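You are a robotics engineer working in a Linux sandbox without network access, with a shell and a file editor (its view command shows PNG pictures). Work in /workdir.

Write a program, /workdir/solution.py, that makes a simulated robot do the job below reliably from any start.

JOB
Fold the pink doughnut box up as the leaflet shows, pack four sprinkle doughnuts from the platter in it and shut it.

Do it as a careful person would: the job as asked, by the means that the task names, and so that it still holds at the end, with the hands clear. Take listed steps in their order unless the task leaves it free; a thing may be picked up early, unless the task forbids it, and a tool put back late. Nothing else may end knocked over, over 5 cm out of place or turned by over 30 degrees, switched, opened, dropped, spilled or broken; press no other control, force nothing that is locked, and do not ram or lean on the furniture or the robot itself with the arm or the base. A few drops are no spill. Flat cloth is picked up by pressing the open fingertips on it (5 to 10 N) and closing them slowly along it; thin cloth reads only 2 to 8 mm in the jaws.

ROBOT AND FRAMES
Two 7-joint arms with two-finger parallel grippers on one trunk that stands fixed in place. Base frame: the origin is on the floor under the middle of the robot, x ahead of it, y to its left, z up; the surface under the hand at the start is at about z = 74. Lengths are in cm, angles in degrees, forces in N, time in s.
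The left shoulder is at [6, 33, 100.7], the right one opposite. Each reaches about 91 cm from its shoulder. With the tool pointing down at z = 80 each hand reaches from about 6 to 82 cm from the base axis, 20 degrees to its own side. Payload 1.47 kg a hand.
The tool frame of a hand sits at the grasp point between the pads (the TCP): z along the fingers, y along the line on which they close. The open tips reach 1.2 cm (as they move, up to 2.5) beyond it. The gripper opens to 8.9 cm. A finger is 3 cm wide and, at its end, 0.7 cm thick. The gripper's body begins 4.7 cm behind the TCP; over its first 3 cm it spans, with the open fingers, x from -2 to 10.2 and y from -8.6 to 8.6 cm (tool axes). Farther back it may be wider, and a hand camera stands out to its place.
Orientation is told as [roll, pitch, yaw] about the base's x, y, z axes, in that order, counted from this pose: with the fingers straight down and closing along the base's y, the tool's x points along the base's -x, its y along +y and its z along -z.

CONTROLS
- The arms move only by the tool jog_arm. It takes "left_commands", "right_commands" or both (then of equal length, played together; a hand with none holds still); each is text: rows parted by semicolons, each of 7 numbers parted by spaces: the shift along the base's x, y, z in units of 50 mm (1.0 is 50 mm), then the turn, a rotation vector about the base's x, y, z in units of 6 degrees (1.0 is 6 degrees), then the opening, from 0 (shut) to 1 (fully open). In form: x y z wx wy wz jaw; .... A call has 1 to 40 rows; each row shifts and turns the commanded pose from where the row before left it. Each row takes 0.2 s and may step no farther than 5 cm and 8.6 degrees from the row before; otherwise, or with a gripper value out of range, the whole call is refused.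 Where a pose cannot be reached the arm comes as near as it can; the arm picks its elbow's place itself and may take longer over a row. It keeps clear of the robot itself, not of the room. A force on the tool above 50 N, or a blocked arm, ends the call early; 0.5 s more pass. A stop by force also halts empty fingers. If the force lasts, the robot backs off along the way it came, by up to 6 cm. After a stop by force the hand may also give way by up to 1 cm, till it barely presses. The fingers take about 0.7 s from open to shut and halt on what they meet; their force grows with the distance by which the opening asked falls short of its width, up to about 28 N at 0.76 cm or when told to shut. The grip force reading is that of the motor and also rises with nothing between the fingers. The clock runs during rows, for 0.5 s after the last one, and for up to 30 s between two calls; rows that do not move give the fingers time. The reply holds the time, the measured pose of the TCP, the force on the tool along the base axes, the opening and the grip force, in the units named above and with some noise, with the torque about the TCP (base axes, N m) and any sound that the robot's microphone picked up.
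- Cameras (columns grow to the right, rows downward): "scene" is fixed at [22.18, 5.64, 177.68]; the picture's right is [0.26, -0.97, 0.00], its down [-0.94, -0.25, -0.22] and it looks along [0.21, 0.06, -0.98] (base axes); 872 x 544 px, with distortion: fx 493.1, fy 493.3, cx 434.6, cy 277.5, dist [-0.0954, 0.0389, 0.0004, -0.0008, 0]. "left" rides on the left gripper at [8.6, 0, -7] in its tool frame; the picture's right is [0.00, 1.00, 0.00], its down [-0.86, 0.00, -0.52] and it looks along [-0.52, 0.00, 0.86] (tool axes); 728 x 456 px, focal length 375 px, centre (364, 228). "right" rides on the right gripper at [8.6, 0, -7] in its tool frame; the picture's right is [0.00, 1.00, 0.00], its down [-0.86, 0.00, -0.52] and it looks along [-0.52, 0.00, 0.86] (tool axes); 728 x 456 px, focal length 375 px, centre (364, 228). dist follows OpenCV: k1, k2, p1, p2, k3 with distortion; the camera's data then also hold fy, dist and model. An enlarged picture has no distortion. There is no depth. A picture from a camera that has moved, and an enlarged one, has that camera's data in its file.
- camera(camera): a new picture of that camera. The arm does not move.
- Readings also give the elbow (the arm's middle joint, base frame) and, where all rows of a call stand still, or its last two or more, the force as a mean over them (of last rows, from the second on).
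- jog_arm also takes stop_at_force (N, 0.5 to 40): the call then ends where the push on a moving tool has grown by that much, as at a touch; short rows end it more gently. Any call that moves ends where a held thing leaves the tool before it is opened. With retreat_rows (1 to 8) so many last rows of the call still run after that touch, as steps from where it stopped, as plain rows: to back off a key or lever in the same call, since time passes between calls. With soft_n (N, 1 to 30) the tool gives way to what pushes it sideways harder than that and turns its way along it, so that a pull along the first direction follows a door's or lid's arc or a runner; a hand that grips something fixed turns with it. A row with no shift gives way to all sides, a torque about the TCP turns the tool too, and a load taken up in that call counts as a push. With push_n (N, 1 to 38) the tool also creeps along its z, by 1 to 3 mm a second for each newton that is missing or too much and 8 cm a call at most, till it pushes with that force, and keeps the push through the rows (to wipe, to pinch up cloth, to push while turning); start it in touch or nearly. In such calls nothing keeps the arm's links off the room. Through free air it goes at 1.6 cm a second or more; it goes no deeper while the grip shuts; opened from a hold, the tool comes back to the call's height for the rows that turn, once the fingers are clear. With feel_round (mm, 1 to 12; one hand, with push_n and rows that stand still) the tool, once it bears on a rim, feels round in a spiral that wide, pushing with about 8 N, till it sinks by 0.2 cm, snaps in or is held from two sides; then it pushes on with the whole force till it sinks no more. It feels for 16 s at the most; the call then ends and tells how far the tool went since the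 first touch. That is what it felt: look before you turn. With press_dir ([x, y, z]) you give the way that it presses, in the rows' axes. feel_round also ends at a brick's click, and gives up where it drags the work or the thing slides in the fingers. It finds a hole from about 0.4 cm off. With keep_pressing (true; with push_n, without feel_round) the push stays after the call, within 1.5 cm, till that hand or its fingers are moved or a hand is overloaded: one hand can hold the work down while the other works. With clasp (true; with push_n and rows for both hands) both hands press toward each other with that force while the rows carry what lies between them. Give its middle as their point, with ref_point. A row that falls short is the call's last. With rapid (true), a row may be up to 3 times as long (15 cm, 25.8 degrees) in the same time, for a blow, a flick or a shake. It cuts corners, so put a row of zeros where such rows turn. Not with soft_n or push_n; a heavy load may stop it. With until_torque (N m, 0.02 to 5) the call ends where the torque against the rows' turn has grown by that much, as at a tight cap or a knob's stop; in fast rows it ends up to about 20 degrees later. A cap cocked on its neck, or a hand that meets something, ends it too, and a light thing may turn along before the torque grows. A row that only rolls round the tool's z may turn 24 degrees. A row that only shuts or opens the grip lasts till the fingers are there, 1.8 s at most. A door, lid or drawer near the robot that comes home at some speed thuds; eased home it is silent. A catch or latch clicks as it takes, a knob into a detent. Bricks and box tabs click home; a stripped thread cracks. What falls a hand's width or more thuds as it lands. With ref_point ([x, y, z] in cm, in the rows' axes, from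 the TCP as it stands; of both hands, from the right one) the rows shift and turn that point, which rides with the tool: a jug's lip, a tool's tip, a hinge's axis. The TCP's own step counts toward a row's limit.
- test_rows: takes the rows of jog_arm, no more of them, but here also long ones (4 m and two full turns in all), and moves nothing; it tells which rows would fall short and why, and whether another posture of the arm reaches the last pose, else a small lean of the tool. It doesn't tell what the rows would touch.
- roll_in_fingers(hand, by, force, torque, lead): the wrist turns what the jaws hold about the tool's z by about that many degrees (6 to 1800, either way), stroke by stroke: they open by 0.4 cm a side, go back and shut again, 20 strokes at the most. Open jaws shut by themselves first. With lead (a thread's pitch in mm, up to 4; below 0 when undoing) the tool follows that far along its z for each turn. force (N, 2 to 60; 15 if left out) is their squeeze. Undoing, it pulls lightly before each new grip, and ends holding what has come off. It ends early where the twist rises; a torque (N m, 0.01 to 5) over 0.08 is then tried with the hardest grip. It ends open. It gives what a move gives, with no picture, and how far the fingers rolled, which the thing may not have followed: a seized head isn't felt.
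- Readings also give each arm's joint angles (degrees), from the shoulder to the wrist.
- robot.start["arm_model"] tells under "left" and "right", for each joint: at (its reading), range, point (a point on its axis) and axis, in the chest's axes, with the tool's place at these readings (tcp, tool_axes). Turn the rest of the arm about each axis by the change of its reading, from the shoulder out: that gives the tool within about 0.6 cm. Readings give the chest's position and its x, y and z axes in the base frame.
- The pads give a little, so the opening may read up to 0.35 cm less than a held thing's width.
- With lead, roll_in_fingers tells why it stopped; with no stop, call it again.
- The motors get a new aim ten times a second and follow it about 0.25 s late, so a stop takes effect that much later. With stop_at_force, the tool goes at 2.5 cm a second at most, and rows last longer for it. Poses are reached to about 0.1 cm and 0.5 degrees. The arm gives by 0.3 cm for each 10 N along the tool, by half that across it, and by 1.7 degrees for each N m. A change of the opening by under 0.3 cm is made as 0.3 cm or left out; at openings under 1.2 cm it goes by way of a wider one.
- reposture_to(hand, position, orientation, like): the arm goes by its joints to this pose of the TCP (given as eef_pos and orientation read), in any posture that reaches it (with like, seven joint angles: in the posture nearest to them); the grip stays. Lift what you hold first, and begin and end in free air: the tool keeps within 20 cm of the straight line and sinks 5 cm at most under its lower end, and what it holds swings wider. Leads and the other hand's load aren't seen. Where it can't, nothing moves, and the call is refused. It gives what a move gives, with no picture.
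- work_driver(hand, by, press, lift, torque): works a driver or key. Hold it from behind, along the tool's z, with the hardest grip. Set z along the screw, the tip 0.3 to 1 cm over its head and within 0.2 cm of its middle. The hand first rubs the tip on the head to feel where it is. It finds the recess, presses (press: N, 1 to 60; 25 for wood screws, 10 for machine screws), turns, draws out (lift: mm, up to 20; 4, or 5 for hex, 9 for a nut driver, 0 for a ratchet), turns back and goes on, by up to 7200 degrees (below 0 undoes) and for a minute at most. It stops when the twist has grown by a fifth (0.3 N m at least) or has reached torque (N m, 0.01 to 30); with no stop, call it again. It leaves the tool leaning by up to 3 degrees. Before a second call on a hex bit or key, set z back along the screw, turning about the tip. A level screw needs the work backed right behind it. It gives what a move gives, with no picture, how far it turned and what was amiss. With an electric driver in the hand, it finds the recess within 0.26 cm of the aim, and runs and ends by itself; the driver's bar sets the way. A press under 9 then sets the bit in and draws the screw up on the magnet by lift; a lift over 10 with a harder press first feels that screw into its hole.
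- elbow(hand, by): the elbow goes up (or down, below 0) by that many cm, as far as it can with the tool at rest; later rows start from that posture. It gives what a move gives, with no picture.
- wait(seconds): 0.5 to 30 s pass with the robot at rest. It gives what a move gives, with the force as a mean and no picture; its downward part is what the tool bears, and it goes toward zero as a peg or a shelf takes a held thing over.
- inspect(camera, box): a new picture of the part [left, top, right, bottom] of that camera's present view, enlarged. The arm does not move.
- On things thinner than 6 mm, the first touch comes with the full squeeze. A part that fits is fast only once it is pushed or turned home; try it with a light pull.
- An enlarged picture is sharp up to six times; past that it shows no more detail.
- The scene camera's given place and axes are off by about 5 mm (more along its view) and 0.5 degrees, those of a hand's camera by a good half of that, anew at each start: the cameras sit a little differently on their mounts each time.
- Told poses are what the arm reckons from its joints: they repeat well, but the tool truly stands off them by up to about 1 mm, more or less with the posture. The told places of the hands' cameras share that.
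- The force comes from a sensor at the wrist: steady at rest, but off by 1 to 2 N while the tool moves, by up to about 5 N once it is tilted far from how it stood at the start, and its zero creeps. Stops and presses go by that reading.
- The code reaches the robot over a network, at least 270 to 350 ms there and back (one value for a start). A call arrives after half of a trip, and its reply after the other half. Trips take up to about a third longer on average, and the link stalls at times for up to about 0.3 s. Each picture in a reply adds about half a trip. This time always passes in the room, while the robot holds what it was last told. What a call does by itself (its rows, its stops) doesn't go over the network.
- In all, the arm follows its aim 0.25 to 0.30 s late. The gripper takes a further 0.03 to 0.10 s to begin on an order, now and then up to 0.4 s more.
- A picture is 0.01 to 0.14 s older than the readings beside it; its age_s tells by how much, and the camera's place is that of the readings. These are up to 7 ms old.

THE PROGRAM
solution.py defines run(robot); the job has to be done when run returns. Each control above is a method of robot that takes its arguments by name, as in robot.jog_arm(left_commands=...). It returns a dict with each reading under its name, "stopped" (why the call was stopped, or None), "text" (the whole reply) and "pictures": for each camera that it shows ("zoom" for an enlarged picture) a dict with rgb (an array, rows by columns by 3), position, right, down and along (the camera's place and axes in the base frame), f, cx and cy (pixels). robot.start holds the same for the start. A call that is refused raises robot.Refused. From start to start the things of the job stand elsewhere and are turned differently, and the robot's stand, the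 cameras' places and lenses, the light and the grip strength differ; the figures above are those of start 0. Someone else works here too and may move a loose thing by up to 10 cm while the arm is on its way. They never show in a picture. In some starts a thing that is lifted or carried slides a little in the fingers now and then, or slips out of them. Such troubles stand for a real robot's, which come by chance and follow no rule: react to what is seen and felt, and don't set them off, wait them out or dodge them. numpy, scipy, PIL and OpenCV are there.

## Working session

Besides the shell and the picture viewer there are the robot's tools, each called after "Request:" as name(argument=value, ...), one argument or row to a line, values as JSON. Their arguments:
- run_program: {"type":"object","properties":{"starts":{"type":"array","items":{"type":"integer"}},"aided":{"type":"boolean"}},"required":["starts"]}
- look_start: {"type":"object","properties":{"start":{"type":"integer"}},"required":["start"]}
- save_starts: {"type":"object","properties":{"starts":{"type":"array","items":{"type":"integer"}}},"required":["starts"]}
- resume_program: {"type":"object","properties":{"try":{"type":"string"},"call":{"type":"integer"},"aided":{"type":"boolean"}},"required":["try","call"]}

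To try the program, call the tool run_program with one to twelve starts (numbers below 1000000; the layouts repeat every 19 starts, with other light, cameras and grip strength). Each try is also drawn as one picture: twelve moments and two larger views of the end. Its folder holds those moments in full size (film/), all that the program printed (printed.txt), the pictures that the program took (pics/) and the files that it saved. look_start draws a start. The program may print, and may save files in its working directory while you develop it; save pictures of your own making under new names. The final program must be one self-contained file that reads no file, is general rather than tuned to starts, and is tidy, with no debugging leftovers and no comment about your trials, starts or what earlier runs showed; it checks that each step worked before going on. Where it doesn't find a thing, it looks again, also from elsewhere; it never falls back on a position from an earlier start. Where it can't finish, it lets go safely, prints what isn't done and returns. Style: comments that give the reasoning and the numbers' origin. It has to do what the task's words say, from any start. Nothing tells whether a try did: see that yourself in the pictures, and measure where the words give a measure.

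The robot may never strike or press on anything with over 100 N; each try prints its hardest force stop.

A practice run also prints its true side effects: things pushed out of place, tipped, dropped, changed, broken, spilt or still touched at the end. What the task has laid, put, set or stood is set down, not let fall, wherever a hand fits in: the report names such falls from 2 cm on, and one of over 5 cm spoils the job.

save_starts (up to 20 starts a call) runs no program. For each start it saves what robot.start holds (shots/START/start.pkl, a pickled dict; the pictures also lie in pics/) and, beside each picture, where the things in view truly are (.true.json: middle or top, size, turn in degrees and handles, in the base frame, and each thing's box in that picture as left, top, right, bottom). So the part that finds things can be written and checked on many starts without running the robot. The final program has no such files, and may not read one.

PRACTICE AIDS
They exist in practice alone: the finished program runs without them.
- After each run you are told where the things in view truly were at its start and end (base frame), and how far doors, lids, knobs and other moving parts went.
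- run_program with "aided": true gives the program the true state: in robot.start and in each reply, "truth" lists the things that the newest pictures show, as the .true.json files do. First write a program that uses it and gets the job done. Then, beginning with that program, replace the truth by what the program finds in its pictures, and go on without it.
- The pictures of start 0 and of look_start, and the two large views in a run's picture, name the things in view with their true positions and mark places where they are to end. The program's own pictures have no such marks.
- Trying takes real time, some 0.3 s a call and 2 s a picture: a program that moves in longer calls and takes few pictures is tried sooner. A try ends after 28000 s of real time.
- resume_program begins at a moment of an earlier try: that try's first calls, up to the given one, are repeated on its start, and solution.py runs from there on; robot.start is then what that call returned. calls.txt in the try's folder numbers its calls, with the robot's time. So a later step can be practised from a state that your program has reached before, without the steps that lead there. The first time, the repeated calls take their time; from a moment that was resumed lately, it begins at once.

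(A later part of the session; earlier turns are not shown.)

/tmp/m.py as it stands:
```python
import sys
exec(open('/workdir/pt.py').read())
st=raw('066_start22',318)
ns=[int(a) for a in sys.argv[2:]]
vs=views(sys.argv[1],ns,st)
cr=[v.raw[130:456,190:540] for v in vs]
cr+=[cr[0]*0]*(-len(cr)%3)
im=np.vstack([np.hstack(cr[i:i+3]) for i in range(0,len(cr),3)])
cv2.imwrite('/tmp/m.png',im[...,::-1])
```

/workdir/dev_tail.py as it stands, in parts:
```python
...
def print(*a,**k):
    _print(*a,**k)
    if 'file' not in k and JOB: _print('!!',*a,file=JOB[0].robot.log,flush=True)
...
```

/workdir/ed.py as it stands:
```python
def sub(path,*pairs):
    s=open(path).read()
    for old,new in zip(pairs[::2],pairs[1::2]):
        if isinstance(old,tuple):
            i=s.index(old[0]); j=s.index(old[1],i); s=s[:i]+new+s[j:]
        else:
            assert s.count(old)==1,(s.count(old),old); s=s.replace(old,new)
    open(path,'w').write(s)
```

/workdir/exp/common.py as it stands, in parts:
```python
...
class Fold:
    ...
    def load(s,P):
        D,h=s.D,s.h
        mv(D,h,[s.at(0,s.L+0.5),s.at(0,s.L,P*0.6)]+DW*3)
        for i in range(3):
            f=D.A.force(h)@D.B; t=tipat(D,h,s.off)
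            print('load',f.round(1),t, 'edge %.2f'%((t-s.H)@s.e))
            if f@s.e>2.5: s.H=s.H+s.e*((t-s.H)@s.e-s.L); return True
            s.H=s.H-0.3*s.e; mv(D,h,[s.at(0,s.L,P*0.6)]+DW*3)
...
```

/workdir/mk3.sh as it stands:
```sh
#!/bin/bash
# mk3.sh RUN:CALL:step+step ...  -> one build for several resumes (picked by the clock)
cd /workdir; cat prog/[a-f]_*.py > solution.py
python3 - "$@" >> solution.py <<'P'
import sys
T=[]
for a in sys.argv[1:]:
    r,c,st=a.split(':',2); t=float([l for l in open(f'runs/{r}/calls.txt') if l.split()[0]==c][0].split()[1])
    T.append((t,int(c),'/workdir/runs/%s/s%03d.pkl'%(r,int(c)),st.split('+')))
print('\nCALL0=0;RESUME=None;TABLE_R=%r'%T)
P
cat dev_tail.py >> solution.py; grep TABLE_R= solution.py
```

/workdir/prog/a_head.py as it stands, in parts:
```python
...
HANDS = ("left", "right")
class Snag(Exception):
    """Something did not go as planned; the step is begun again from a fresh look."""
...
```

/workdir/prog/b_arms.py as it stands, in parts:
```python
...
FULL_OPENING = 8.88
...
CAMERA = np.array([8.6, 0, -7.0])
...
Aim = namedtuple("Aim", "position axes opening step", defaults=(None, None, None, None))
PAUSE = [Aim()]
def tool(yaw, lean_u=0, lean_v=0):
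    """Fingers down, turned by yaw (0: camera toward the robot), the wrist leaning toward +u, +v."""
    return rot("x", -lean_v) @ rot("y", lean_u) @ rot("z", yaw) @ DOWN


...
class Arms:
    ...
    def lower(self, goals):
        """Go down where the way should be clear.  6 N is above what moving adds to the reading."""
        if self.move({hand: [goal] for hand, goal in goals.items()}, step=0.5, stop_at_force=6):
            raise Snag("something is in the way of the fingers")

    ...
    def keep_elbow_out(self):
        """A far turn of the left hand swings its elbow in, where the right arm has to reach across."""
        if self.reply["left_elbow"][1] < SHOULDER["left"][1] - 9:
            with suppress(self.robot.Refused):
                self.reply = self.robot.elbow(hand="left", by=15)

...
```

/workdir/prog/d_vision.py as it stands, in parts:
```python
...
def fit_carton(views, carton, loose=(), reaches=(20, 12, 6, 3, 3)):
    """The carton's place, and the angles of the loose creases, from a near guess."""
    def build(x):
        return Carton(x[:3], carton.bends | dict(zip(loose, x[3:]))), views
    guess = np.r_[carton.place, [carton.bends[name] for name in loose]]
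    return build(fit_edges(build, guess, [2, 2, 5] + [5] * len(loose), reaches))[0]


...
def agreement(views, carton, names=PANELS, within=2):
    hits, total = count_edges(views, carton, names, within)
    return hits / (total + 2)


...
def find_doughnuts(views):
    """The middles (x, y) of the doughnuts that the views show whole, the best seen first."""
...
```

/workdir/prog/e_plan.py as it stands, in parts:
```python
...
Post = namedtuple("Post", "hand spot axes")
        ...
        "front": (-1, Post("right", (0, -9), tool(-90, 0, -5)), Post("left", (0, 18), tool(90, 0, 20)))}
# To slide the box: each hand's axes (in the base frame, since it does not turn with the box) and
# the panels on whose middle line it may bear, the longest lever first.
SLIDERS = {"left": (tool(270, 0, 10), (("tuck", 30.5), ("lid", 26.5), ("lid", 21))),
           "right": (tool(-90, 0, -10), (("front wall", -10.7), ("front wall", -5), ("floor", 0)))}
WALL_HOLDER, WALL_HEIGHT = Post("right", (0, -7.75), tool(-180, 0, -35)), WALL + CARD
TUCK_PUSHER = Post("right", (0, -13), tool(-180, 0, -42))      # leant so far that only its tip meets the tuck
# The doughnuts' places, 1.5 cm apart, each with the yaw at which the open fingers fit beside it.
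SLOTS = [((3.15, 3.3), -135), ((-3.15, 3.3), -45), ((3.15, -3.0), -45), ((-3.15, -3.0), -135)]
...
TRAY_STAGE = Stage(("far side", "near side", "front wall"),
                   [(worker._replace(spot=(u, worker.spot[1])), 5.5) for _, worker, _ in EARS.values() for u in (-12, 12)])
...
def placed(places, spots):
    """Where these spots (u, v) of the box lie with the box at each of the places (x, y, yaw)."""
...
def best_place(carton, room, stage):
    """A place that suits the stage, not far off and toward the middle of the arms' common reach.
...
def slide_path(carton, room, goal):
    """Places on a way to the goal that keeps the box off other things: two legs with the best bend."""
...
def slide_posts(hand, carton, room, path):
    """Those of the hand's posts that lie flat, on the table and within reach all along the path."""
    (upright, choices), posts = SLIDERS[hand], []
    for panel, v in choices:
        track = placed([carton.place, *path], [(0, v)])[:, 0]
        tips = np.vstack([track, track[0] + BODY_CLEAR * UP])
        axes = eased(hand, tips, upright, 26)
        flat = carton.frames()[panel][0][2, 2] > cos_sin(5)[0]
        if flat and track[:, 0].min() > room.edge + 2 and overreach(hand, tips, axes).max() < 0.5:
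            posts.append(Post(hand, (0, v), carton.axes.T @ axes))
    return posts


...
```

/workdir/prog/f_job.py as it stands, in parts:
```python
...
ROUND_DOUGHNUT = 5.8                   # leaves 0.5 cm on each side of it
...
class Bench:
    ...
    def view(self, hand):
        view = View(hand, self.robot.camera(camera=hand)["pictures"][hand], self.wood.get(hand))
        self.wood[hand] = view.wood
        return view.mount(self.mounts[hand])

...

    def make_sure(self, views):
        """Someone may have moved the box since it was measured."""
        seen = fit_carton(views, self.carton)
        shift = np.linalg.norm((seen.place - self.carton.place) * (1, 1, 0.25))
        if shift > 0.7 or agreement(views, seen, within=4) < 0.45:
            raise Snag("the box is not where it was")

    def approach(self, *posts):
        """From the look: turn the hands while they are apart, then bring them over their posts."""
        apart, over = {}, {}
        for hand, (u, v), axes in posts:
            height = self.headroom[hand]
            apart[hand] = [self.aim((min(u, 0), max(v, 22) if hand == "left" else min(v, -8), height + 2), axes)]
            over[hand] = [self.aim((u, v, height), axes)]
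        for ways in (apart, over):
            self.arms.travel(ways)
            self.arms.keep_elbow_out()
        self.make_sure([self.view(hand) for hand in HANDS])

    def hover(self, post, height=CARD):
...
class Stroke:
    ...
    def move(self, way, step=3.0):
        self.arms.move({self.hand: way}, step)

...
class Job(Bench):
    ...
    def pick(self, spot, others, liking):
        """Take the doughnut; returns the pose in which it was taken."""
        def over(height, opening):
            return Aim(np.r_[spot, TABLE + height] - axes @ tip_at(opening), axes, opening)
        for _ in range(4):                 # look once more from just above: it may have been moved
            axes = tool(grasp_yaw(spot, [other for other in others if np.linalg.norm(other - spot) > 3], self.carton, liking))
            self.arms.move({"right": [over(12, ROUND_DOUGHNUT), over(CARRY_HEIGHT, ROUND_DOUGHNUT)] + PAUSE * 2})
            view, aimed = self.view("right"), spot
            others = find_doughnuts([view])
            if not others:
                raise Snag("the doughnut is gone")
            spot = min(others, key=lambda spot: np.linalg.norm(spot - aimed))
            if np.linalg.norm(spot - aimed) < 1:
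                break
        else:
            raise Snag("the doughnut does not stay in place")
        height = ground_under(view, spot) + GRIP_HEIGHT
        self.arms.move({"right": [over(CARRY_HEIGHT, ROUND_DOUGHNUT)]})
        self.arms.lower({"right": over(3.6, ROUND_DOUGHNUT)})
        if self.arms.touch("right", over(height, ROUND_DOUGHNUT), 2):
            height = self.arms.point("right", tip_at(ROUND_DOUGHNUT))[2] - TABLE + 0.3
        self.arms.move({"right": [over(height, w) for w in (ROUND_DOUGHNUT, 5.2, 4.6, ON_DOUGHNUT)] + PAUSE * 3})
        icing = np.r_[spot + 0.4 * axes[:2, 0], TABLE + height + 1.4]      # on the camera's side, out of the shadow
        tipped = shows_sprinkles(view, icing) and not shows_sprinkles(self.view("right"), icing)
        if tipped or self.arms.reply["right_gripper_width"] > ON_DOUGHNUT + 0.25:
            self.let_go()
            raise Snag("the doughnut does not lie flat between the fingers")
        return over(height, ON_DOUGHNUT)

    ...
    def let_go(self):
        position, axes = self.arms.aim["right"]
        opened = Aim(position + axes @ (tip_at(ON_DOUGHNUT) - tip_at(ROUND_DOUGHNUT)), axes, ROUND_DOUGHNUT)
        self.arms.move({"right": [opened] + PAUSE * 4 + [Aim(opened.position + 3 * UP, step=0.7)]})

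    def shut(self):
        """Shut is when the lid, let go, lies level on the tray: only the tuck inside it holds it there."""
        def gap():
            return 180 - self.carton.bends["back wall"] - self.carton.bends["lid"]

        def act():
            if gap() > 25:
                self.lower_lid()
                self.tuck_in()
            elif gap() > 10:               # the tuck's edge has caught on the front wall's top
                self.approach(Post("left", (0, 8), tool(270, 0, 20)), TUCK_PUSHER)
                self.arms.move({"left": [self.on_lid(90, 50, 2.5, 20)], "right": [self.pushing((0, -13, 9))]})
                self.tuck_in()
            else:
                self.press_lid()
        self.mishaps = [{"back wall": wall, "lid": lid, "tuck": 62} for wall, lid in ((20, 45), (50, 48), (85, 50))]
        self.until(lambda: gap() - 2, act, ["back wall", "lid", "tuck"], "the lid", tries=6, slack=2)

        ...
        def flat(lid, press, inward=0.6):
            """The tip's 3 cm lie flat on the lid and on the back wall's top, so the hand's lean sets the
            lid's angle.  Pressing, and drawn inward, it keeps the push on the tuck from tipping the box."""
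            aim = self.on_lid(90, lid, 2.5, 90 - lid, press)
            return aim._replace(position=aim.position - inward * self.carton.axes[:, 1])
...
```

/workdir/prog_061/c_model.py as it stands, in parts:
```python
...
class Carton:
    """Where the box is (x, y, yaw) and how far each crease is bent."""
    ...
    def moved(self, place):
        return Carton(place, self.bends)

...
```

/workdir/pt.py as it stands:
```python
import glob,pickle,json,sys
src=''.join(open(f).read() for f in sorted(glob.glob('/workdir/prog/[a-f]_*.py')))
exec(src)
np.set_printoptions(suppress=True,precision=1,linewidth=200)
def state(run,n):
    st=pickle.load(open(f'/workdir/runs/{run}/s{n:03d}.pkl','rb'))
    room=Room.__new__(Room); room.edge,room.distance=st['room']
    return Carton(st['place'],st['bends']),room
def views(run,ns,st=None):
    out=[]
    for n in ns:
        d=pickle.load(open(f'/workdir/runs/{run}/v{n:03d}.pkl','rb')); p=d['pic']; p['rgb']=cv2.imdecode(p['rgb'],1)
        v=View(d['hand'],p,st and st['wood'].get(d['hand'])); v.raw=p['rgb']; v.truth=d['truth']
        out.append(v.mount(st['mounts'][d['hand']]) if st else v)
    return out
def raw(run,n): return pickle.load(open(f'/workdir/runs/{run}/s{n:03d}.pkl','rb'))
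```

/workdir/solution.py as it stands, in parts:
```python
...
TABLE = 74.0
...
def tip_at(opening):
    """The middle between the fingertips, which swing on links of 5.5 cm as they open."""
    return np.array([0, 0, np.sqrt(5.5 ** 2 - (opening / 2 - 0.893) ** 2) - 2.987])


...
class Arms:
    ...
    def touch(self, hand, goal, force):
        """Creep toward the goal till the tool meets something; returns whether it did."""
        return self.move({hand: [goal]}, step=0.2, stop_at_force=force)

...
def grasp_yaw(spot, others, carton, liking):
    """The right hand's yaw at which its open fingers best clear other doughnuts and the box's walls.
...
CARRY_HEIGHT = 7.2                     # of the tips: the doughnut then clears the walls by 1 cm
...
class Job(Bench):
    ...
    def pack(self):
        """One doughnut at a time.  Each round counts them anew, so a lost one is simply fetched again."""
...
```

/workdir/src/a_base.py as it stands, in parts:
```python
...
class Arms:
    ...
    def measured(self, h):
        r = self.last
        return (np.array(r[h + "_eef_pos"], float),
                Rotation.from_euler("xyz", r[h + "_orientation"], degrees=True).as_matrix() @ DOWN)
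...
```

```bash
cd /workdir && grep -E "^(==|!!)" runs/070_start51/log.txt | head -12 | cut -c1-120; grep -E "^(==|!!)" runs/070_start53/log.txt | head -4 | cut -c1-120;  sed -n 355,372p runs/070_start22/log.txt | cut -c1-150; python3 /tmp/m.py 070_start22 321 326 335
```

```text
== 9 survey [ 36.1  18.6 -31.7] err[0.3 0.  0.3]  edge21.0 dn4
!! sliding the box: the box is not where it was; looking again
== 18 survey [ 36.1  18.6 -31.7] err[0.3 0.  0.3]  edge21.0 dn4
!! sliding the box: the box is not where it was; looking again
== 27 survey [ 36.1  18.7 -31.8] err[0.3 0.1 0.2]  edge21.0 dn4
!! sliding the box: the box is not where it was; looking again
== 36 survey [ 35.9  18.7 -31.8] err[0.1 0.1 0.2]  edge20.5 dn4
== 50 survey [38.6 31.4 -0.1] err[ 0.1  0.1 -0.1]  edge20.5 dn4
== 71 look [38.3 31.2 -0.2] err[-0.2 -0.1 -0.2]  ag0.82
== 92 look [38.  31.  -0.1] err[-0.2 -0.  -0.1] FS 89/90 FBE -40/-41 FFE -40/-41 ag0.90
== 113 look [38.1 31.  -0. ] err[-0.2 -0.1 -0. ] NS 89/89 NBE -39/-40 NFE -39/-40 ag0.97
== 131 look [37.9 31.   0.5] err[-0.2 -0.  -0.5] FS 82/83 FBE 88/88 FFE -40/-41 NS 82/83 NBE 88/87 NFE -39/-40 ag0.95
== 9 survey [51.3 18.  39.7] err[ 0.4  0.  -0.3]  edge36.0 dn4
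== 23 survey [46.  16.1 35.1] err[0.6 0.1 0.1]  edge36.0 dn4
== 37 survey [46.  16.  35.1] err[0.6 0.1 0.1]  edge36.0 dn4
== 51 survey [46.  16.  35.1] err[0.5 0.1 0.1]  edge36.0 dn4
323 lower<pick<pack r[ 5.8 -35.2  3.5] F[ 0 -1 2] w5.8  
324 touch<pick<pack r[ 5.8 -35.2  1.1] F[ 0 -1 1] w5.8  
325 pick<pack<run r[ 5.8 -35.3  1.1] F[ 0 -1 1] w4.2 g2.0  
326 view<pick<pack  
327 let_go<pick<pack r[ 5.7 -35.3  4.1] F[ 0 -1 1] w6.1  
!! packing: the doughnut does not lie flat between the fingers; looking again
328 rise<part<look r[ 5.9 -35.3 13.2] F[ 0 -1 1] w6.1  
329 travel<raise_cameras<views_from l[-0 22.6 23.5] F[1 1 0] w0.0 r[ 0.1 -6.5 15.3] F[-0 -0 -0] w3.7 g12.0  
330 view<views_from<look  
331 view<views_from<look  
== 331 look [44.4 14.9  0.6] err[-0.1 -0.1 -0.4]  ag0.94
332 travel<raise_cameras<views_from r[ 2.3 -46.2 19.4] F[ 0 -1 0] w3.7 g11.5  
333 view<views_from<loose_doughnuts  
334 pick<pack<run r[ -1 -38.3  7.1] F[-0 -0 1] w5.8  
335 view<pick<pack  
336 pick<pack<run r[ -1.1 -38.7  7.1] F[ 0 -0 1] w5.8  
337 lower<pick<pack r[ -1.1 -38.7  3.4] F[ 0 -1 1] w5.8  
338 touch<pick<pack r[ -1.1 -38.7  1.1] F[ 0 -1 1] w5.8  
```

View /tmp/m.png

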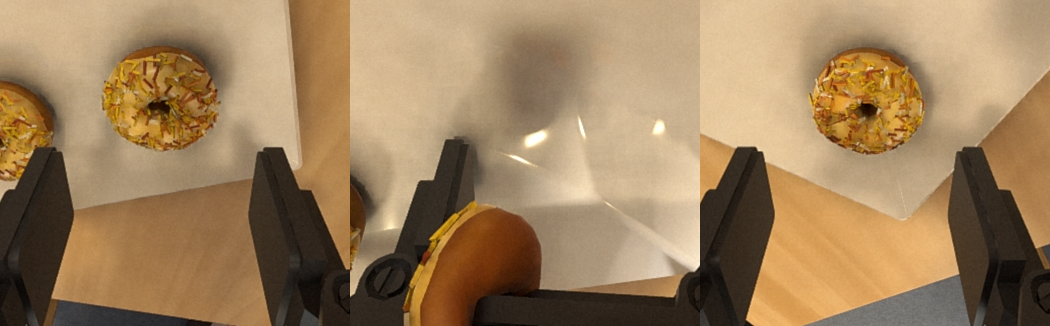

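```bash
cd /workdir && ls shots/3 shots/3/pics | head -20 && cat > /tmp/p.py <<'E'
exec(open('/workdir/pt.py').read())
import re
def toolof(v):
    A=v.told[1]@np.array([[0,1,0],[-.857,0,-.515],[-.515,0,.857]]); return A,v.told[0]-A@CAMERA
def layout(n):
    dn={};pl=None
    for f in glob.glob(f'shots/{n%19}/**/*.true.json',recursive=True):
        T=json.load(open(f)); T=T if isinstance(T,list) else T.get('things',T)
        for t in T:
            if t['name']=='sprinkle doughnut': dn[tuple(t['centre'][:2])]=t
            if t['name']=='platter': pl=t
    return dn,pl
rows=[]
for r in sorted(glob.glob('runs/055*')+glob.glob('runs/057*')+glob.glob('runs/058*')+glob.glob('runs/061*')+glob.glob('runs/070*')+glob.glob('runs/069*')):
    n=int(r.split('start')[1]); dn,pl=layout(n); done=set()
    st=raw('066_start22',318) if '069' in r else pickle.load(open(sorted(glob.glob(r+'/s*.pkl'))[-1],'rb'))
    for f in sorted(glob.glob(r+'/v[2345]*.pkl')):
        d=pickle.load(open(f,'rb'))
        if d['hand']=='right' and ('pick' in d['who'] or 'probe' in d['who']):
            v=views(r[5:],[d['n']],st)[0]; A,tcp=toolof(v)
            if tcp[2]<82 or not dn or not pl: continue
            k=min(dn,key=lambda k:np.linalg.norm(tcp[:2]-k))
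            if np.linalg.norm(tcp[:2]-k)>1.5 or k in done: continue
            done.add(k); s=min(find_doughnuts([v]),key=lambda s:np.linalg.norm(s-k)); t=dn[k]
            ax=np.degrees(np.arctan2(A[1,1],A[0,1])); e=(s-k)@A[:2,:2]; loc=(np.array(k)-pl['centre'][:2])
            rows.append(((ax-t['yaw'])%360,r[5:],round(ax),t['size'],e.round(2),(loc@A[:2,:2]).round(1),round((ax-pl['yaw'])%90)))
print(len(rows)); pickle.dump(rows,open('/tmp/rows.pkl','wb'))
print(sorted(round(x[0])%180 for x in rows))
np.set_printoptions(precision=2)
for x in sorted(rows,key=lambda x:x[0]%180):
    if 'start22' in x[1] or x[1].endswith('start3') or abs(x[0]%180-26)<5: print(round(x[0]),*x[1:])
E
python3 /tmp/p.py
```

```text
shots/3:
pics
start.pkl

shots/3/pics:
000_left.json
000_left.png
000_left.true.json
000_right.json
000_right.png
000_right.true.json
000_scene.json
000_scene.png
000_scene.true.json
109
[1, 2, 4, 4, 7, 9, 9, 11, 11, 11, 12, 13, 19, 19, 26, 26, 26, 27, 27, 29, 33, 33, 35, 35, 41, 42, 43, 47, 47, 47, 51, 51, 51, 52, 57, 57, 59, 59, 65, 65, 71, 72, 73, 73, 74, 74, 77, 79, 79, 82, 83, 86, 87, 87, 91, 92, 96, 96, 96, 97, 97, 99, 103, 103, 105, 105, 111, 112, 114, 114, 117, 117, 117, 119, 119, 121, 121, 121, 122, 122, 129, 129, 136, 136, 139, 143, 143, 144, 144, 149, 149, 152, 153, 157, 157, 161, 161, 161, 162, 166, 166, 166, 167, 167, 169, 169, 169, 175, 175]
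26 070_start22 15 [4.9, 4.7, 2.3] [-0.17 -0.18] [-2.9  4.6] 76
26 061_start22 15 [4.9, 4.7, 2.3] [-0.2  -0.17] [-2.9  4.6] 76
26 055_start3 15 [4.9, 4.7, 2.3] [-0.46  0.05] [-2.9  4.6] 76
27 058_start0 15 [4.8, 4.8, 2.3] [-0.25  0.03] [ 1.2 -5.3] 57
27 070_start38 15 [4.8, 4.8, 2.3] [-0.22 -0.02] [ 1.2 -5.3] 57
29 061_start33 15 [4.9, 4.7, 2.3] [-0.2  -0.02] [-3.2  4.5] 79
86 069_start22 75 [4.9, 4.7, 2.3] [-0.18 -0.05] [-5.4 -0.2] 46
271 070_start22 -30 [4.8, 4.8, 2.3] [-0.31 -0.18] [-5.3  1.2] 31
96 055_start3 15 [4.7, 4.9, 2.2] [-0.34  0.16] [ 2.8 -4.7] 76
96 061_start22 15 [4.7, 4.9, 2.2] [-0.15 -0.1 ] [ 2.8 -4.7] 76
96 070_start22 15 [4.7, 4.9, 2.2] [-0.15 -0.12] [ 2.8 -4.7] 76
316 061_start22 15 [4.8, 4.8, 2.3] [-0.33 -0.46] [-4.6 -2.9] 76
316 055_start3 15 [4.8, 4.8, 2.3] [-0.49  0.04] [-4.6 -2.9] 76
166 061_start22 15 [4.8, 4.8, 2.3] [-0.23 -0.01] [4.7 2.9] 76
166 070_start22 15 [4.8, 4.8, 2.3] [-0.21 -0.01] [4.7 2.9] 76
166 055_start3 15 [4.8, 4.8, 2.3] [-0.4   0.21] [4.7 2.9] 76
```

```bash
cd /workdir && cat > /tmp/q.py <<'E'
exec(open('/workdir/pt.py').read())
np.set_printoptions(precision=2)
for r in sorted(glob.glob('runs/070*')+glob.glob('runs/061*')):
    L=[l.split() for l in open(r+'/log.txt')]
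    ss=sorted(int(f[-7:-4]) for f in glob.glob(r+'/s*.pkl'))
    out={}
    ms=[int(l[0]) for l in L if len(l)>1 and l[0].isdigit() and l[1].startswith('view<') and ('<slide' in l[1] or '<approach' in l[1] or 'view<carry' in l[1])]
    kinds={int(l[0]):l[1].split('<')[1] for l in L if len(l)>1 and l[0].isdigit() and l[1].startswith('view<')}
    for a in ms[::2]:
        s=max(x for x in ss if x<a); st=raw(r[5:],s); c=Carton(st['place'],st['bends']); vs=views(r[5:],[a,a+1],st)
        seen=fit_carton(vs,c); out.setdefault(kinds[a],[]).append((np.linalg.norm((seen.place-c.place)*(1,1,.25)),agreement(vs,seen,within=4)))
    print(r[5:],*['%s max%.2f minag%.2f'%(k,np.max(v,0)[0],np.min(v,0)[1]) for k,v in out.items()],flush=True)
E
timeout 560 python3 /tmp/q.py
```

```text
061_start13 slide max0.47 minag0.82 approach max0.22 minag0.85 carry max0.12 minag0.87Traceback (most recent call last):
  File "/tmp/q.py", line 10, in <module>
    s=max(x for x in ss if x<a); st=raw(r[5:],s); c=Carton(st['place'],st['bends']); vs=views(r[5:],[a,a+1],st)
                                                                                        ~~~~~^^^^^^^^^^^^^^^^^^
  File "<string>", line 12, in views
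FileNotFoundError: [Errno 2] No such file or directory: '/workdir/runs/061_start22/v325.pkl'
```

```bash
cd /workdir && sed -i "s#+glob.glob('runs/061\*'))#)#" /tmp/q.py && timeout 570 python3 /tmp/q.py
```

```text
070_start22 slide max0.36 minag0.68 approach max0.11 minag0.82 carry max0.07 minag0.88
070_start28 slide max0.28 minag0.78 approach max0.11 minag0.85 carry max0.06 minag0.92
070_start38 slide max0.38 minag0.53 approach max0.11 minag0.85 carry max0.06 minag0.89
070_start40 slide max0.24 minag0.64 approach max0.16 minag0.83 carry max0.11 minag0.91
070_start42 slide max0.10 minag0.77 approach max0.11 minag0.77 carry max0.09 minag0.93
070_start46 slide max0.37 minag0.80 approach max0.10 minag0.83 carry max0.06 minag0.91
070_start48 slide max0.20 minag0.82 approach max0.11 minag0.83 carry max0.04 minag0.92
070_start49 slide max0.27 minag0.66 approach max0.17 minag0.81 carry max0.11 minag0.91
070_start50 slide max0.28 minag0.87 approach max0.13 minag0.82 carry max0.16 minag0.91
070_start51 slide max0.82 minag0.68 approach max0.13 minag0.85 carry max0.06 minag0.92
070_start53 slide max0.51 minag0.55
070_start6 approach max0.16 minag0.79 slide max0.14 minag0.95 carry max0.08 minag0.92
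```

```bash
cd /workdir && rm -rf prog_070 && cp -r prog prog_070 && python3 - <<'E'
from ed import sub
sub('prog/e_plan.py',
('''# To slide the box: each hand's axes''','''WALL_HOLDER, WALL_HEIGHT'''),
'''# To slide the box: each hand's axes (in the base frame, since it does not turn with the box) and
# the spots on which it may bear, the longest lever first, each with the panel that must lie flat.
# The lid may overhang the table's edge, so the left hand has more to choose from.
SLIDERS = {"left": (tool(270, 0, 10), [("tuck", (0, 30.5))]
                    + [("lid", (u, v)) for v in (26.5, 21, 16, 11) for u in (0, 5, -5)]),
           "right": (tool(-90, 0, -10), [("front wall", (0, -10.7)), ("front wall", (0, -5)), ("floor", (0, 0))])}
''',
'''    for panel, v in choices:
        track = placed([carton.place, *path], [(0, v)])[:, 0]''','''    for panel, spot in choices:
        track = placed([carton.place, *path], [spot])[:, 0]''',
'''Post(hand, (0, v), carton.axes.T @ axes))''','''Post(hand, spot, carton.axes.T @ axes))''')
sub('prog/f_job.py',
('''    def make_sure(self, views):''','''    def approach(self'''),
'''    def make_sure(self, slack=1.0):
        """Someone may have moved the box since it was measured.  Calibrated cameras agree to 0.2 cm."""
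        views = [self.view(hand) for hand in HANDS]
        seen = fit_carton(views, self.carton)
        shift = np.linalg.norm((seen.place - self.carton.place) * (1, 1, 0.25))
        if shift > 0.7 * slack or agreement(views, seen, within=4 * slack) < 0.45:
            raise Snag("the box is not where it was")

''',
'''            self.arms.keep_elbow_out()
        self.make_sure([self.view(hand) for hand in HANDS])''','''            self.arms.keep_elbow_out()
        self.make_sure()''',
'''        self.make_sure([self.view(hand) for hand in HANDS])
        self.arms.lower({post.hand''','''        self.make_sure(slack=2.5)          # the first slide comes before the cameras are calibrated
        self.arms.lower({post.hand''',
'''                self.make_sure([self.view(hand) for hand in HANDS])''','''                self.make_sure()''',
'''            self.let_go()
            raise Snag("the doughnut does not lie flat''','''            self.let_go()
            self.shake_off()
            raise Snag("the doughnut does not lie flat''',
'''    def shut(self):''','''    def shake_off(self):
        """Soft dough can hook a finger and fold it in, which shows in the opening.  Opened wide, low
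        over the platter, the finger springs back and sheds it."""
        for _ in range(4):
            if abs(self.arms.reply["right_gripper_width"] - ROUND_DOUGHNUT) < 0.15:
                return
            self.arms.move({"right": [Aim(opening=FULL_OPENING)] + PAUSE * 8
                            + [Aim(opening=ROUND_DOUGHNUT)] + PAUSE * 4})

    def shut(self):''')
E
cat > /tmp/s.py <<'E'
exec(open('/workdir/pt.py').read())
rng=np.random.default_rng(0); seen=set()
for r in sorted(glob.glob('runs/070*')+glob.glob('runs/061*')+glob.glob('runs/058*')+glob.glob('runs/057*'),reverse=True):
    n=int(r.split('start')[1])%19
    if n in seen: continue
    seen.add(n); s=min(int(f[-7:-4]) for f in glob.glob(r+'/s*.pkl')); c0,room=state(r[5:],s); e0=room.edge; out=[]
    for k in range(5):
        c=c0.moved(c0.place+(k>0)*rng.normal(0,.5,3)); room.edge=e0+(k>0)*rng.choice([-.5,0,.5])
        goal=best_place(c,room,TRAY_STAGE); lag=(goal-c.place)*(.1,.1,.15)+(0,0,np.clip(goal[2]-c.place[2],-2,2))
        path=slide_path(c,room,goal+lag); out.append(str([[p.spot for p in slide_posts(h,c,room,path)[:1]] for h in HANDS]).replace('[','').replace(']',''))
    print(n,c0.place,e0,goal,set(out))
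E
python3 /tmp/s.py | sort -n; grep -n "^== 3[01]" runs/070_start22/log.txt
```

```text
0 [50.5 15.9  2.3] 25.5 [50. 20.  4.] {'(0, 30.5), (0, -10.7)'}
1 [45.8 20.7 28.4] 30.5 [47. 19.  0.] {'(0, 26.5), (0, -10.7)'}
2 [ 36.9  15.7 -30.3] 20.5 [43. 16.  0.] {'(0, 30.5), (0, -10.7)'}
3 [44.2 15.9  8.9] 25.0 [45. 16.  0.] {'(0, 30.5), (0, -10.7)'}
4 [66.6 22.6 -7.9] 40.0 [56. 18.  0.] {'(0, 30.5), (0, -10.7)'}
5 [45.  11.5 22.8] 26.0 [47. 14.  0.] {'(0, 30.5), (0, -10.7)'}
6 [49.7 26.7  3.6] 30.5 [48. 23.  0.] {'(0, 30.5), (0, -10.7)'}
7 [45.6 14.4 17. ] 25.5 [46. 16.  0.] {'(0, 30.5), (0, -10.7)'}
8 [ 43.3  29.9 -21.2] 20.5 [46. 31. -4.] {'(0, 30.5), (0, -10.7)'}
9 [ 50.6  27.3 -21.9] 25.5 [48. 22.  0.] {'(0, 30.5), (0, -10.7)'}
10 [58.6  4.7 36.8] 30.5 [49. 13.  0.] {'(0, 30.5), (0, -10.7)'}
11 [ 32.5  15.6 -15. ] 20.5 [44. 17.  0.] {'(0, 30.5), (0, -10.7)'}
12 [56.6 23.9 64.4] 30.5 [48. 19.  0.] {'(0, 26.5), (0, -10.7)', '(5, 26.5), (0, -10.7)'}
13 [ 36.1  18.6 -31.7] 21.0 [45. 18.  0.] {'(0, 30.5), (0, -10.7)'}
14 [ 34.2  10.2 -21.8] 20.5 [45. 18.  0.] {'(0, 30.5), (0, -10.7)'}
15 [51.3 18.  39.7] 36.0 [52. 18.  4.] {'(5, 26.5), (0, -10.7)', '(5, 21), (0, -10.7)'}
16 [ 45.9  18.1 -14.6] 25.5 [42. 14. -8.] {'(0, 30.5), (0, -10.7)'}
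17 [37.2 24.5 -7.9] 20.5 [45. 23.  0.] {'(0, 30.5), (0, -10.7)'}
18 [38.  15.4  8. ] 25.5 [45. 17.  0.] {'(0, 30.5), (0, -10.7)'}
349:== 317 look [44.4 14.9  0.7] err[-0.1 -0.1 -0.3]  ag0.94
```

```bash
cd /workdir && ./mk3.sh 070_start22:317:pack
```

```text
CALL0=0;RESUME=None;TABLE_R=[(809.2, 317, '/workdir/runs/070_start22/s317.pkl', ['pack'])]
```

Request:
resume_program(
  try="070_start22",
  call=317,
  aided=true,
)

```text
start 22: the program ran to its end; ended at 910 s after 42 calls; force stops 0; side effects: none; picture: runs/071_start22/film.png
truly, at the start (base frame, cm): pink doughnut box middle [44.5, 15.9, 74.1], turned 9.0 degrees; sprinkle doughnut middle [40.2, -16.9, 75.7], turned -81.0 degrees; pink doughnut box inside top [44.5, 16.1, 74.3], turned 9.0 degrees; sprinkle doughnut middle [50.7, -20.0, 75.7], turned -11.0 degrees; sprinkle doughnut middle [43.9, -23.6, 75.7], turned 59.0 degrees; sprinkle doughnut middle [47.1, -13.1, 75.7], turned -151.0 degrees; platter middle [45.5, -18.4, 74.9], turned -151.0 degrees; pink doughnut box front wall middle [46.2, 5.3, 74.1], turned to -0.0 degrees (shut 90.0, open 0.0); pink doughnut box wall top middle [46.7, 2.5, 74.1], turned to -0.0 degrees (shut 90.0, open 0.0); pink doughnut box left side middle [34.5, 14.3, 74.1], turned to -0.0 degrees (shut 90.0, open 0.0); pink doughnut box inner wall middle [47.1, -0.3, 74.1], turned to 0.0 degrees (shut 90.0, open 0.0); pink doughnut box left front ear middle [36.1, 3.7, 74.1], turned to -0.0 degrees (shut 90.0, open 0.0); pink doughnut box right side middle [54.6, 17.5, 74.1], turned to -0.0 degrees (shut 90.0, open 0.0); pink doughnut box right front ear middle [56.3, 6.9, 74.1], turned to -0.0 degrees (shut 90.0, open 0.0); pink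 doughnut box back wall middle [42.9, 26.5, 74.1], turned to -0.0 degrees (shut 90.0, open 0.0); pink doughnut box left back ear middle [32.8, 24.9, 74.1], turned to 0.0 degrees (shut 90.0, open 0.0)
truly, at the end (base frame, cm): pink doughnut box middle [44.5, 15.0, 74.1], turned 1.0 degrees; sprinkle doughnut middle [47.9, 18.5, 75.5]; pink doughnut box inside top [44.5, 15.1, 74.3], turned 1.0 degrees; sprinkle doughnut middle [41.1, 18.3, 75.5]; sprinkle doughnut middle [47.7, 11.3, 75.5]; sprinkle doughnut middle [41.5, 12.0, 75.5]; pink doughnut box lid flap middle [44.2, 39.3, 88.1], turned to 66.2 degrees (shut 90.0, open 0.0); pink doughnut box wall top middle [44.6, 7.1, 79.2], turned to 90.7 degrees (shut 90.0, open 0.0); pink doughnut box inner wall middle [44.6, 7.5, 76.7], turned to 88.5 degrees (shut 90.0, open 0.0); pink doughnut box front wall middle [44.6, 6.8, 76.7], turned to 89.4 degrees (shut 90.0, open 0.0); pink doughnut box right side middle [52.1, 15.1, 76.7], turned to 90.0 degrees (shut 90.0, open 0.0); pink doughnut box left side middle [36.8, 14.9, 76.7], turned to 90.0 degrees (shut 90.0, open 0.0); pink doughnut box left lid wing middle [37.2, 32.6, 83.3], turned to 92.3 degrees (shut 90.0, open 0.0); pink doughnut box lid middle [44.3, 33.5, 81.5], turned to 1.5 degrees (shut 90.0, open 0.0); pink doughnut box right lid wing middle [51.4, 32.7, 83.3], turned to 91.9 degrees (shut 90.0, open 0.0); pink doughnut box left back ear middle [39.6, 22.8, 76.7], turned to 87.4 degrees (shut 90.0, open 0.0)
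truly, parts that move: pink doughnut box front wall turns from 90 (shut) to 0 (open) degrees: -0 at the start, -0.1 to 90.5 on the way, 89.4 at the end; pink doughnut box wall top turns from 90 (shut) to 0 (open) degrees: -0 at the start, -0 to 97.9 on the way, 90.7 at the end; pink doughnut box left side turns from 90 (shut) to 0 (open) degrees: -0 at the start, -0 to 161.2 on the way, 90 at the end; pink doughnut box inner wall turns from 90 (shut) to 0 (open) degrees: 0 at the start, 0 to 109.2 on the way, 88.5 at the end; pink doughnut box left front ear turns from 90 (shut) to 0 (open) degrees: -0 at the start, -78.7 to 90.3 on the way, 89.6 at the end; pink doughnut box right side turns from 90 (shut) to 0 (open) degrees: -0 at the start, -0 to 161.7 on the way, 90 at the end; pink doughnut box right front ear turns from 90 (shut) to 0 (open) degrees: -0 at the start, -78.9 to 90.2 on the way, 89.6 at the end; pink doughnut box back wall turns from 90 (shut) to 0 (open) degrees: -0 at the start, -0.1 to 34.4 on the way, 34.4 at the end
calls 359 real 178 {'NS': 90, 'FS': 90, 'NFE': 90, 'FFE': 90, 'NBE': 87, 'FBE': 87, 'NW': 92, 'FWi': 92, 'TU': 66, 'FW': 89, 'WT': 91, 'IW': 88, 'BW': 34, 'LID': 2}
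```

```bash
cd /workdir && ./lg 071_start22 317 345 | cut -c1-130; python3 /tmp/m.py 071_start22 $(ls runs/071_start22 | grep '^v' | cut -c2-4 | tr '\n' ' ' | cut -d' ' -f3-8)
```

```text
318 travel r[ 0.1 -8 15.3] F[ 1 -1 0] NS90 FS90 NFE90 FFE90 NW92 FWi92 TU66 FW89 WT91 IW88 LID2 box(44.5, 15.0, 1.0, 0) 
319 travel l[ 0 22.5 23.4] F[1 0 0] r[0 -6.6 15.4] F[ 1 -1 0]  
322 travel r[ -0.2 -44.4 19.5] F[ 1 -1 0] NBE87 FBE87 BW34 
324 pick> r[ 5.8 -34.9  7.2] F[ 0 -1 1] w5.8  
326 pick> r[ 5.7 -35.2  7.2] F[ 0 0 1] w5.8  
327 lower r[ 5.7 -35.2  3.5] F[ 0 -1 1] w5.8  
328 touch r[ 5.7 -35.3  1.2] F[ 0 -1 1] w5.8  
329 pick> r[ 5.7 -35.3  1.2] F[ 0 -1 1] w3.7 g1.0  
331 carry> r[ 3.2 -3.1 7.1] F[0 0 1] w3.7  
334 touch r[ 3.2 -3.1 0.5] F[ 0 0 1] w3.7 g0.9  
335 let_go r[ 3.2 -3.1 3.6] F[ 0 -1 1] w5.8  
336 rise r[ 3.2 -3.3 13.2] F[ 0 0 1] w5.8  
337 travel r[ 3.2 -8 13.1] F[ 0 -1 1] w5.8  
338 travel l[ 0 22.5 23.4] F[0 0 0] r[ 0.1 -6.7 15.3] F[ 1 -1 0]  
341 travel r[ 2.4 -46.3 19.3] F[ 0 -1 0]  
343 pick> r[ -1.1 -38.5  7 ] F[ 0 0 1] w5.8  
345 pick> r[ -1 -38.9  7.1] F[ 0 -1 1] w5.8  
```

View /tmp/m.png

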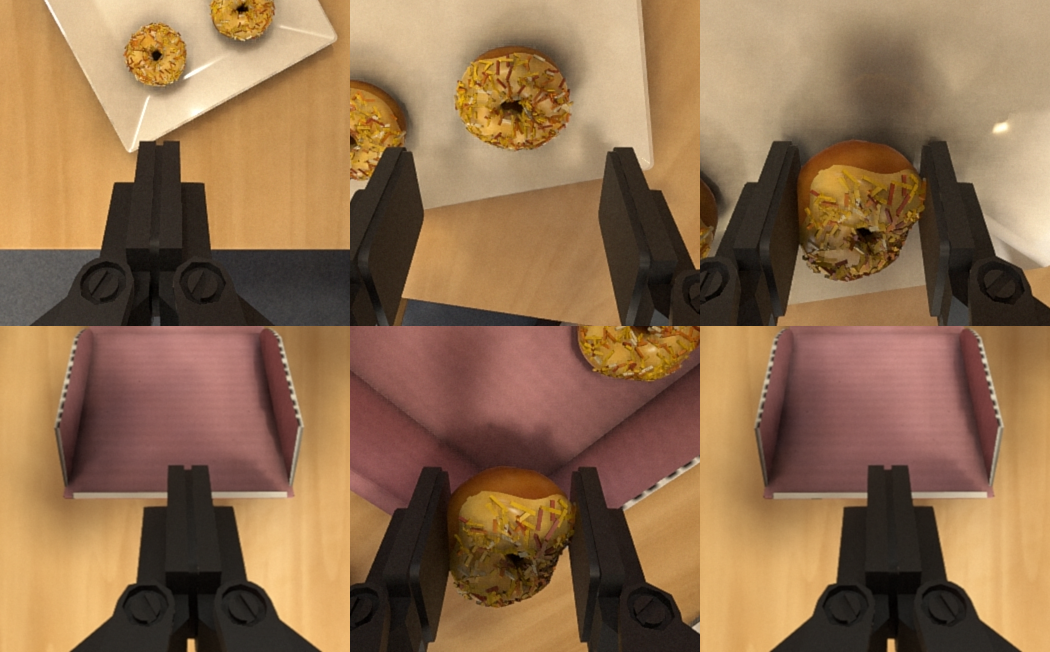

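```bash
cd /workdir && cat > probe.py <<'E'

def probe(self,height,ws,pause,liking=-70,dy=0,recover=False,w0=ROUND_DOUGHNUT):
    others=[np.array(s) for s in ((50.6,-19.8),(43.7,-23.5))]; spot=others[0]
    def over(height, opening): return Aim(np.r_[spot, TABLE + height] - axes @ tip_at(opening), axes, opening)
    def tell(tag):
        v=self.view('right'); r=self.arms.reply
        print(tag,self.robot.n,r['right_gripper_width'],r['right_finger_force'],r['right_contact_force'],[c for c in self.robot.dn if c[1]<0 and c[0]>46])
    axes = tool(grasp_yaw(spot, [o for o in others if np.linalg.norm(o - spot) > 3], self.carton, liking))
    self.arms.move({"right": [over(12, w0), over(CARRY_HEIGHT, w0)] + PAUSE * 2})
    view=self.view('right'); aimed=spot; spot=min(find_doughnuts([view]), key=lambda s: np.linalg.norm(s - aimed))+dy*axes[:2,1]
    self.arms.move({"right": [over(CARRY_HEIGHT, w0)]})
    self.arms.lower({"right": over(3.6, w0)})
    self.arms.touch("right", over(height, w0), 2); tell('down')
    for w in ws:
        self.arms.move({"right": [over(height, w)] + PAUSE * pause}); tell(w)
        if recover and self.arms.reply['right_gripper_width']>w+0.2: break
    if recover:
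        self.let_go(); tell('let go'); self.shake_off(); tell('shaken'); self.pack()
Job.probe=probe
E
./mk3.sh "070_start22:317:probe(1.2,(5.45,5.1,4.75,4.4,4.05,3.7),1,recover=True)" && cat probe.py >> solution.py
```

```text
CALL0=0;RESUME=None;TABLE_R=[(809.2, 317, '/workdir/runs/070_start22/s317.pkl', ['probe(1.2,(5.45,5.1,4.75,4.4,4.05,3.7),1,recover=True)'])]
```

Request:
resume_program(
  try="070_start22",
  call=317,
  aided=true,
)

```text
start 22: the program ran to its end; ended at 939 s after 58 calls; force stops 0; side effects: none; picture: runs/072_start22/film.png
truly, at the start (base frame, cm): pink doughnut box middle [44.5, 15.9, 74.1], turned 9.0 degrees; sprinkle doughnut middle [40.2, -16.9, 75.7], turned -81.0 degrees; pink doughnut box inside top [44.5, 16.1, 74.3], turned 9.0 degrees; sprinkle doughnut middle [50.7, -20.0, 75.7], turned -11.0 degrees; sprinkle doughnut middle [43.9, -23.6, 75.7], turned 59.0 degrees; sprinkle doughnut middle [47.1, -13.1, 75.7], turned -151.0 degrees; platter middle [45.5, -18.4, 74.9], turned -151.0 degrees; pink doughnut box front wall middle [46.2, 5.3, 74.1], turned to -0.0 degrees (shut 90.0, open 0.0); pink doughnut box wall top middle [46.7, 2.5, 74.1], turned to -0.0 degrees (shut 90.0, open 0.0); pink doughnut box left side middle [34.5, 14.3, 74.1], turned to -0.0 degrees (shut 90.0, open 0.0); pink doughnut box inner wall middle [47.1, -0.3, 74.1], turned to 0.0 degrees (shut 90.0, open 0.0); pink doughnut box left front ear middle [36.1, 3.7, 74.1], turned to -0.0 degrees (shut 90.0, open 0.0); pink doughnut box right side middle [54.6, 17.5, 74.1], turned to -0.0 degrees (shut 90.0, open 0.0); pink doughnut box right front ear middle [56.3, 6.9, 74.1], turned to -0.0 degrees (shut 90.0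, open 0.0); pink doughnut box back wall middle [42.9, 26.5, 74.1], turned to -0.0 degrees (shut 90.0, open 0.0); pink doughnut box left back ear middle [32.8, 24.9, 74.1], turned to 0.0 degrees (shut 90.0, open 0.0)
truly, at the end (base frame, cm): pink doughnut box middle [44.3, 15.0, 74.1], turned 0.0 degrees; sprinkle doughnut middle [47.8, 18.5, 75.5]; pink doughnut box inside top [44.3, 15.1, 74.3], turned 0.0 degrees; sprinkle doughnut middle [41.0, 18.3, 75.5]; sprinkle doughnut middle [40.7, 11.7, 75.5]; sprinkle doughnut middle [47.1, 12.0, 75.5]; pink doughnut box lid flap middle [44.2, 39.4, 87.9], turned to 66.2 degrees (shut 90.0, open 0.0); pink doughnut box wall top middle [44.3, 7.1, 79.2], turned to 90.7 degrees (shut 90.0, open 0.0); pink doughnut box front wall middle [44.4, 6.8, 76.7], turned to 89.4 degrees (shut 90.0, open 0.0); pink doughnut box inner wall middle [44.3, 7.5, 76.7], turned to 88.5 degrees (shut 90.0, open 0.0); pink doughnut box left side middle [36.7, 14.9, 76.7], turned to 89.9 degrees (shut 90.0, open 0.0); pink doughnut box right side middle [52.0, 15.0, 76.7], turned to 90.0 degrees (shut 90.0, open 0.0); pink doughnut box left lid wing middle [37.1, 32.7, 83.2], turned to 92.3 degrees (shut 90.0, open 0.0); pink doughnut box lid middle [44.2, 33.6, 81.4], turned to 1.3 degrees (shut 90.0, open 0.0); pink doughnut box right lid wing middle [51.4, 32.8, 83.2], turned to 91.9 degrees (shut 90.0, open 0.0); pink doughnut box left back ear middle [39.5, 22.9, 76.7], turned to 87.4 degrees (shut 90.0, open 0.0)
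truly, parts that move: pink doughnut box front wall turns from 90 (shut) to 0 (open) degrees: -0 at the start, -0 to 89.4 on the way, 89.4 at the end; pink doughnut box wall top turns from 90 (shut) to 0 (open) degrees: -0 at the start, -0 to 90.7 on the way, 90.7 at the end; pink doughnut box left side turns from 90 (shut) to 0 (open) degrees: -0 at the start, -0 to 90 on the way, 89.9 at the end; pink doughnut box inner wall turns from 90 (shut) to 0 (open) degrees: 0 at the start, 0 to 88.5 on the way, 88.5 at the end; pink doughnut box left front ear turns from 90 (shut) to 0 (open) degrees: -0 at the start, -0 to 89.6 on the way, 89.6 at the end; pink doughnut box right side turns from 90 (shut) to 0 (open) degrees: -0 at the start, -0 to 90 on the way, 90 at the end; pink doughnut box right front ear turns from 90 (shut) to 0 (open) degrees: -0 at the start, -0 to 89.6 on the way, 89.6 at the end; pink doughnut box back wall turns from 90 (shut) to 0 (open) degrees: -0 at the start, -0 to 34.4 on the way, 34.1 at the end
down 323 5.8 0.1 [0.2, -0.5, 1.5] [[50.7, -20.0, 75.7]]
5.45 325 5.51 0.0 [0.0, -0.5, 1.3] [[50.7, -20.0, 75.7]]
5.1 327 5.11 0.1 [0.0, -0.5, 1.1] [[50.7, -20.0, 75.7]]
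4.75 329 5.0 6.3 [-0.4, -1.6, 1.5] [[50.6, -19.1, 76.1]]
let go 331 6.01 2.6 [2.0, -0.7, 2.1] [[49.4, -19.4, 82.1]]
shaken 333 5.76 0.1 [0.4, -0.5, 1.1] [[64.6, -18.1, 75.2]]
calls 375 real 240 {'NS': 90, 'FS': 90, 'NFE': 90, 'FFE': 90, 'NBE': 87, 'FBE': 87, 'NW': 92, 'FWi': 92, 'TU': 66, 'FW': 89, 'WT': 91, 'IW': 88, 'BW': 34, 'LID': 1}
```

```bash
cd /workdir && ./mk3.sh "070_start22:317:probe(1.2,(5.45,5.1,4.75,4.4,4.05),1,dy=0.35)" && cat probe.py >> solution.py
```

```text
CALL0=0;RESUME=None;TABLE_R=[(809.2, 317, '/workdir/runs/070_start22/s317.pkl', ['probe(1.2,(5.45,5.1,4.75,4.4,4.05),1,dy=0.35)'])]
```

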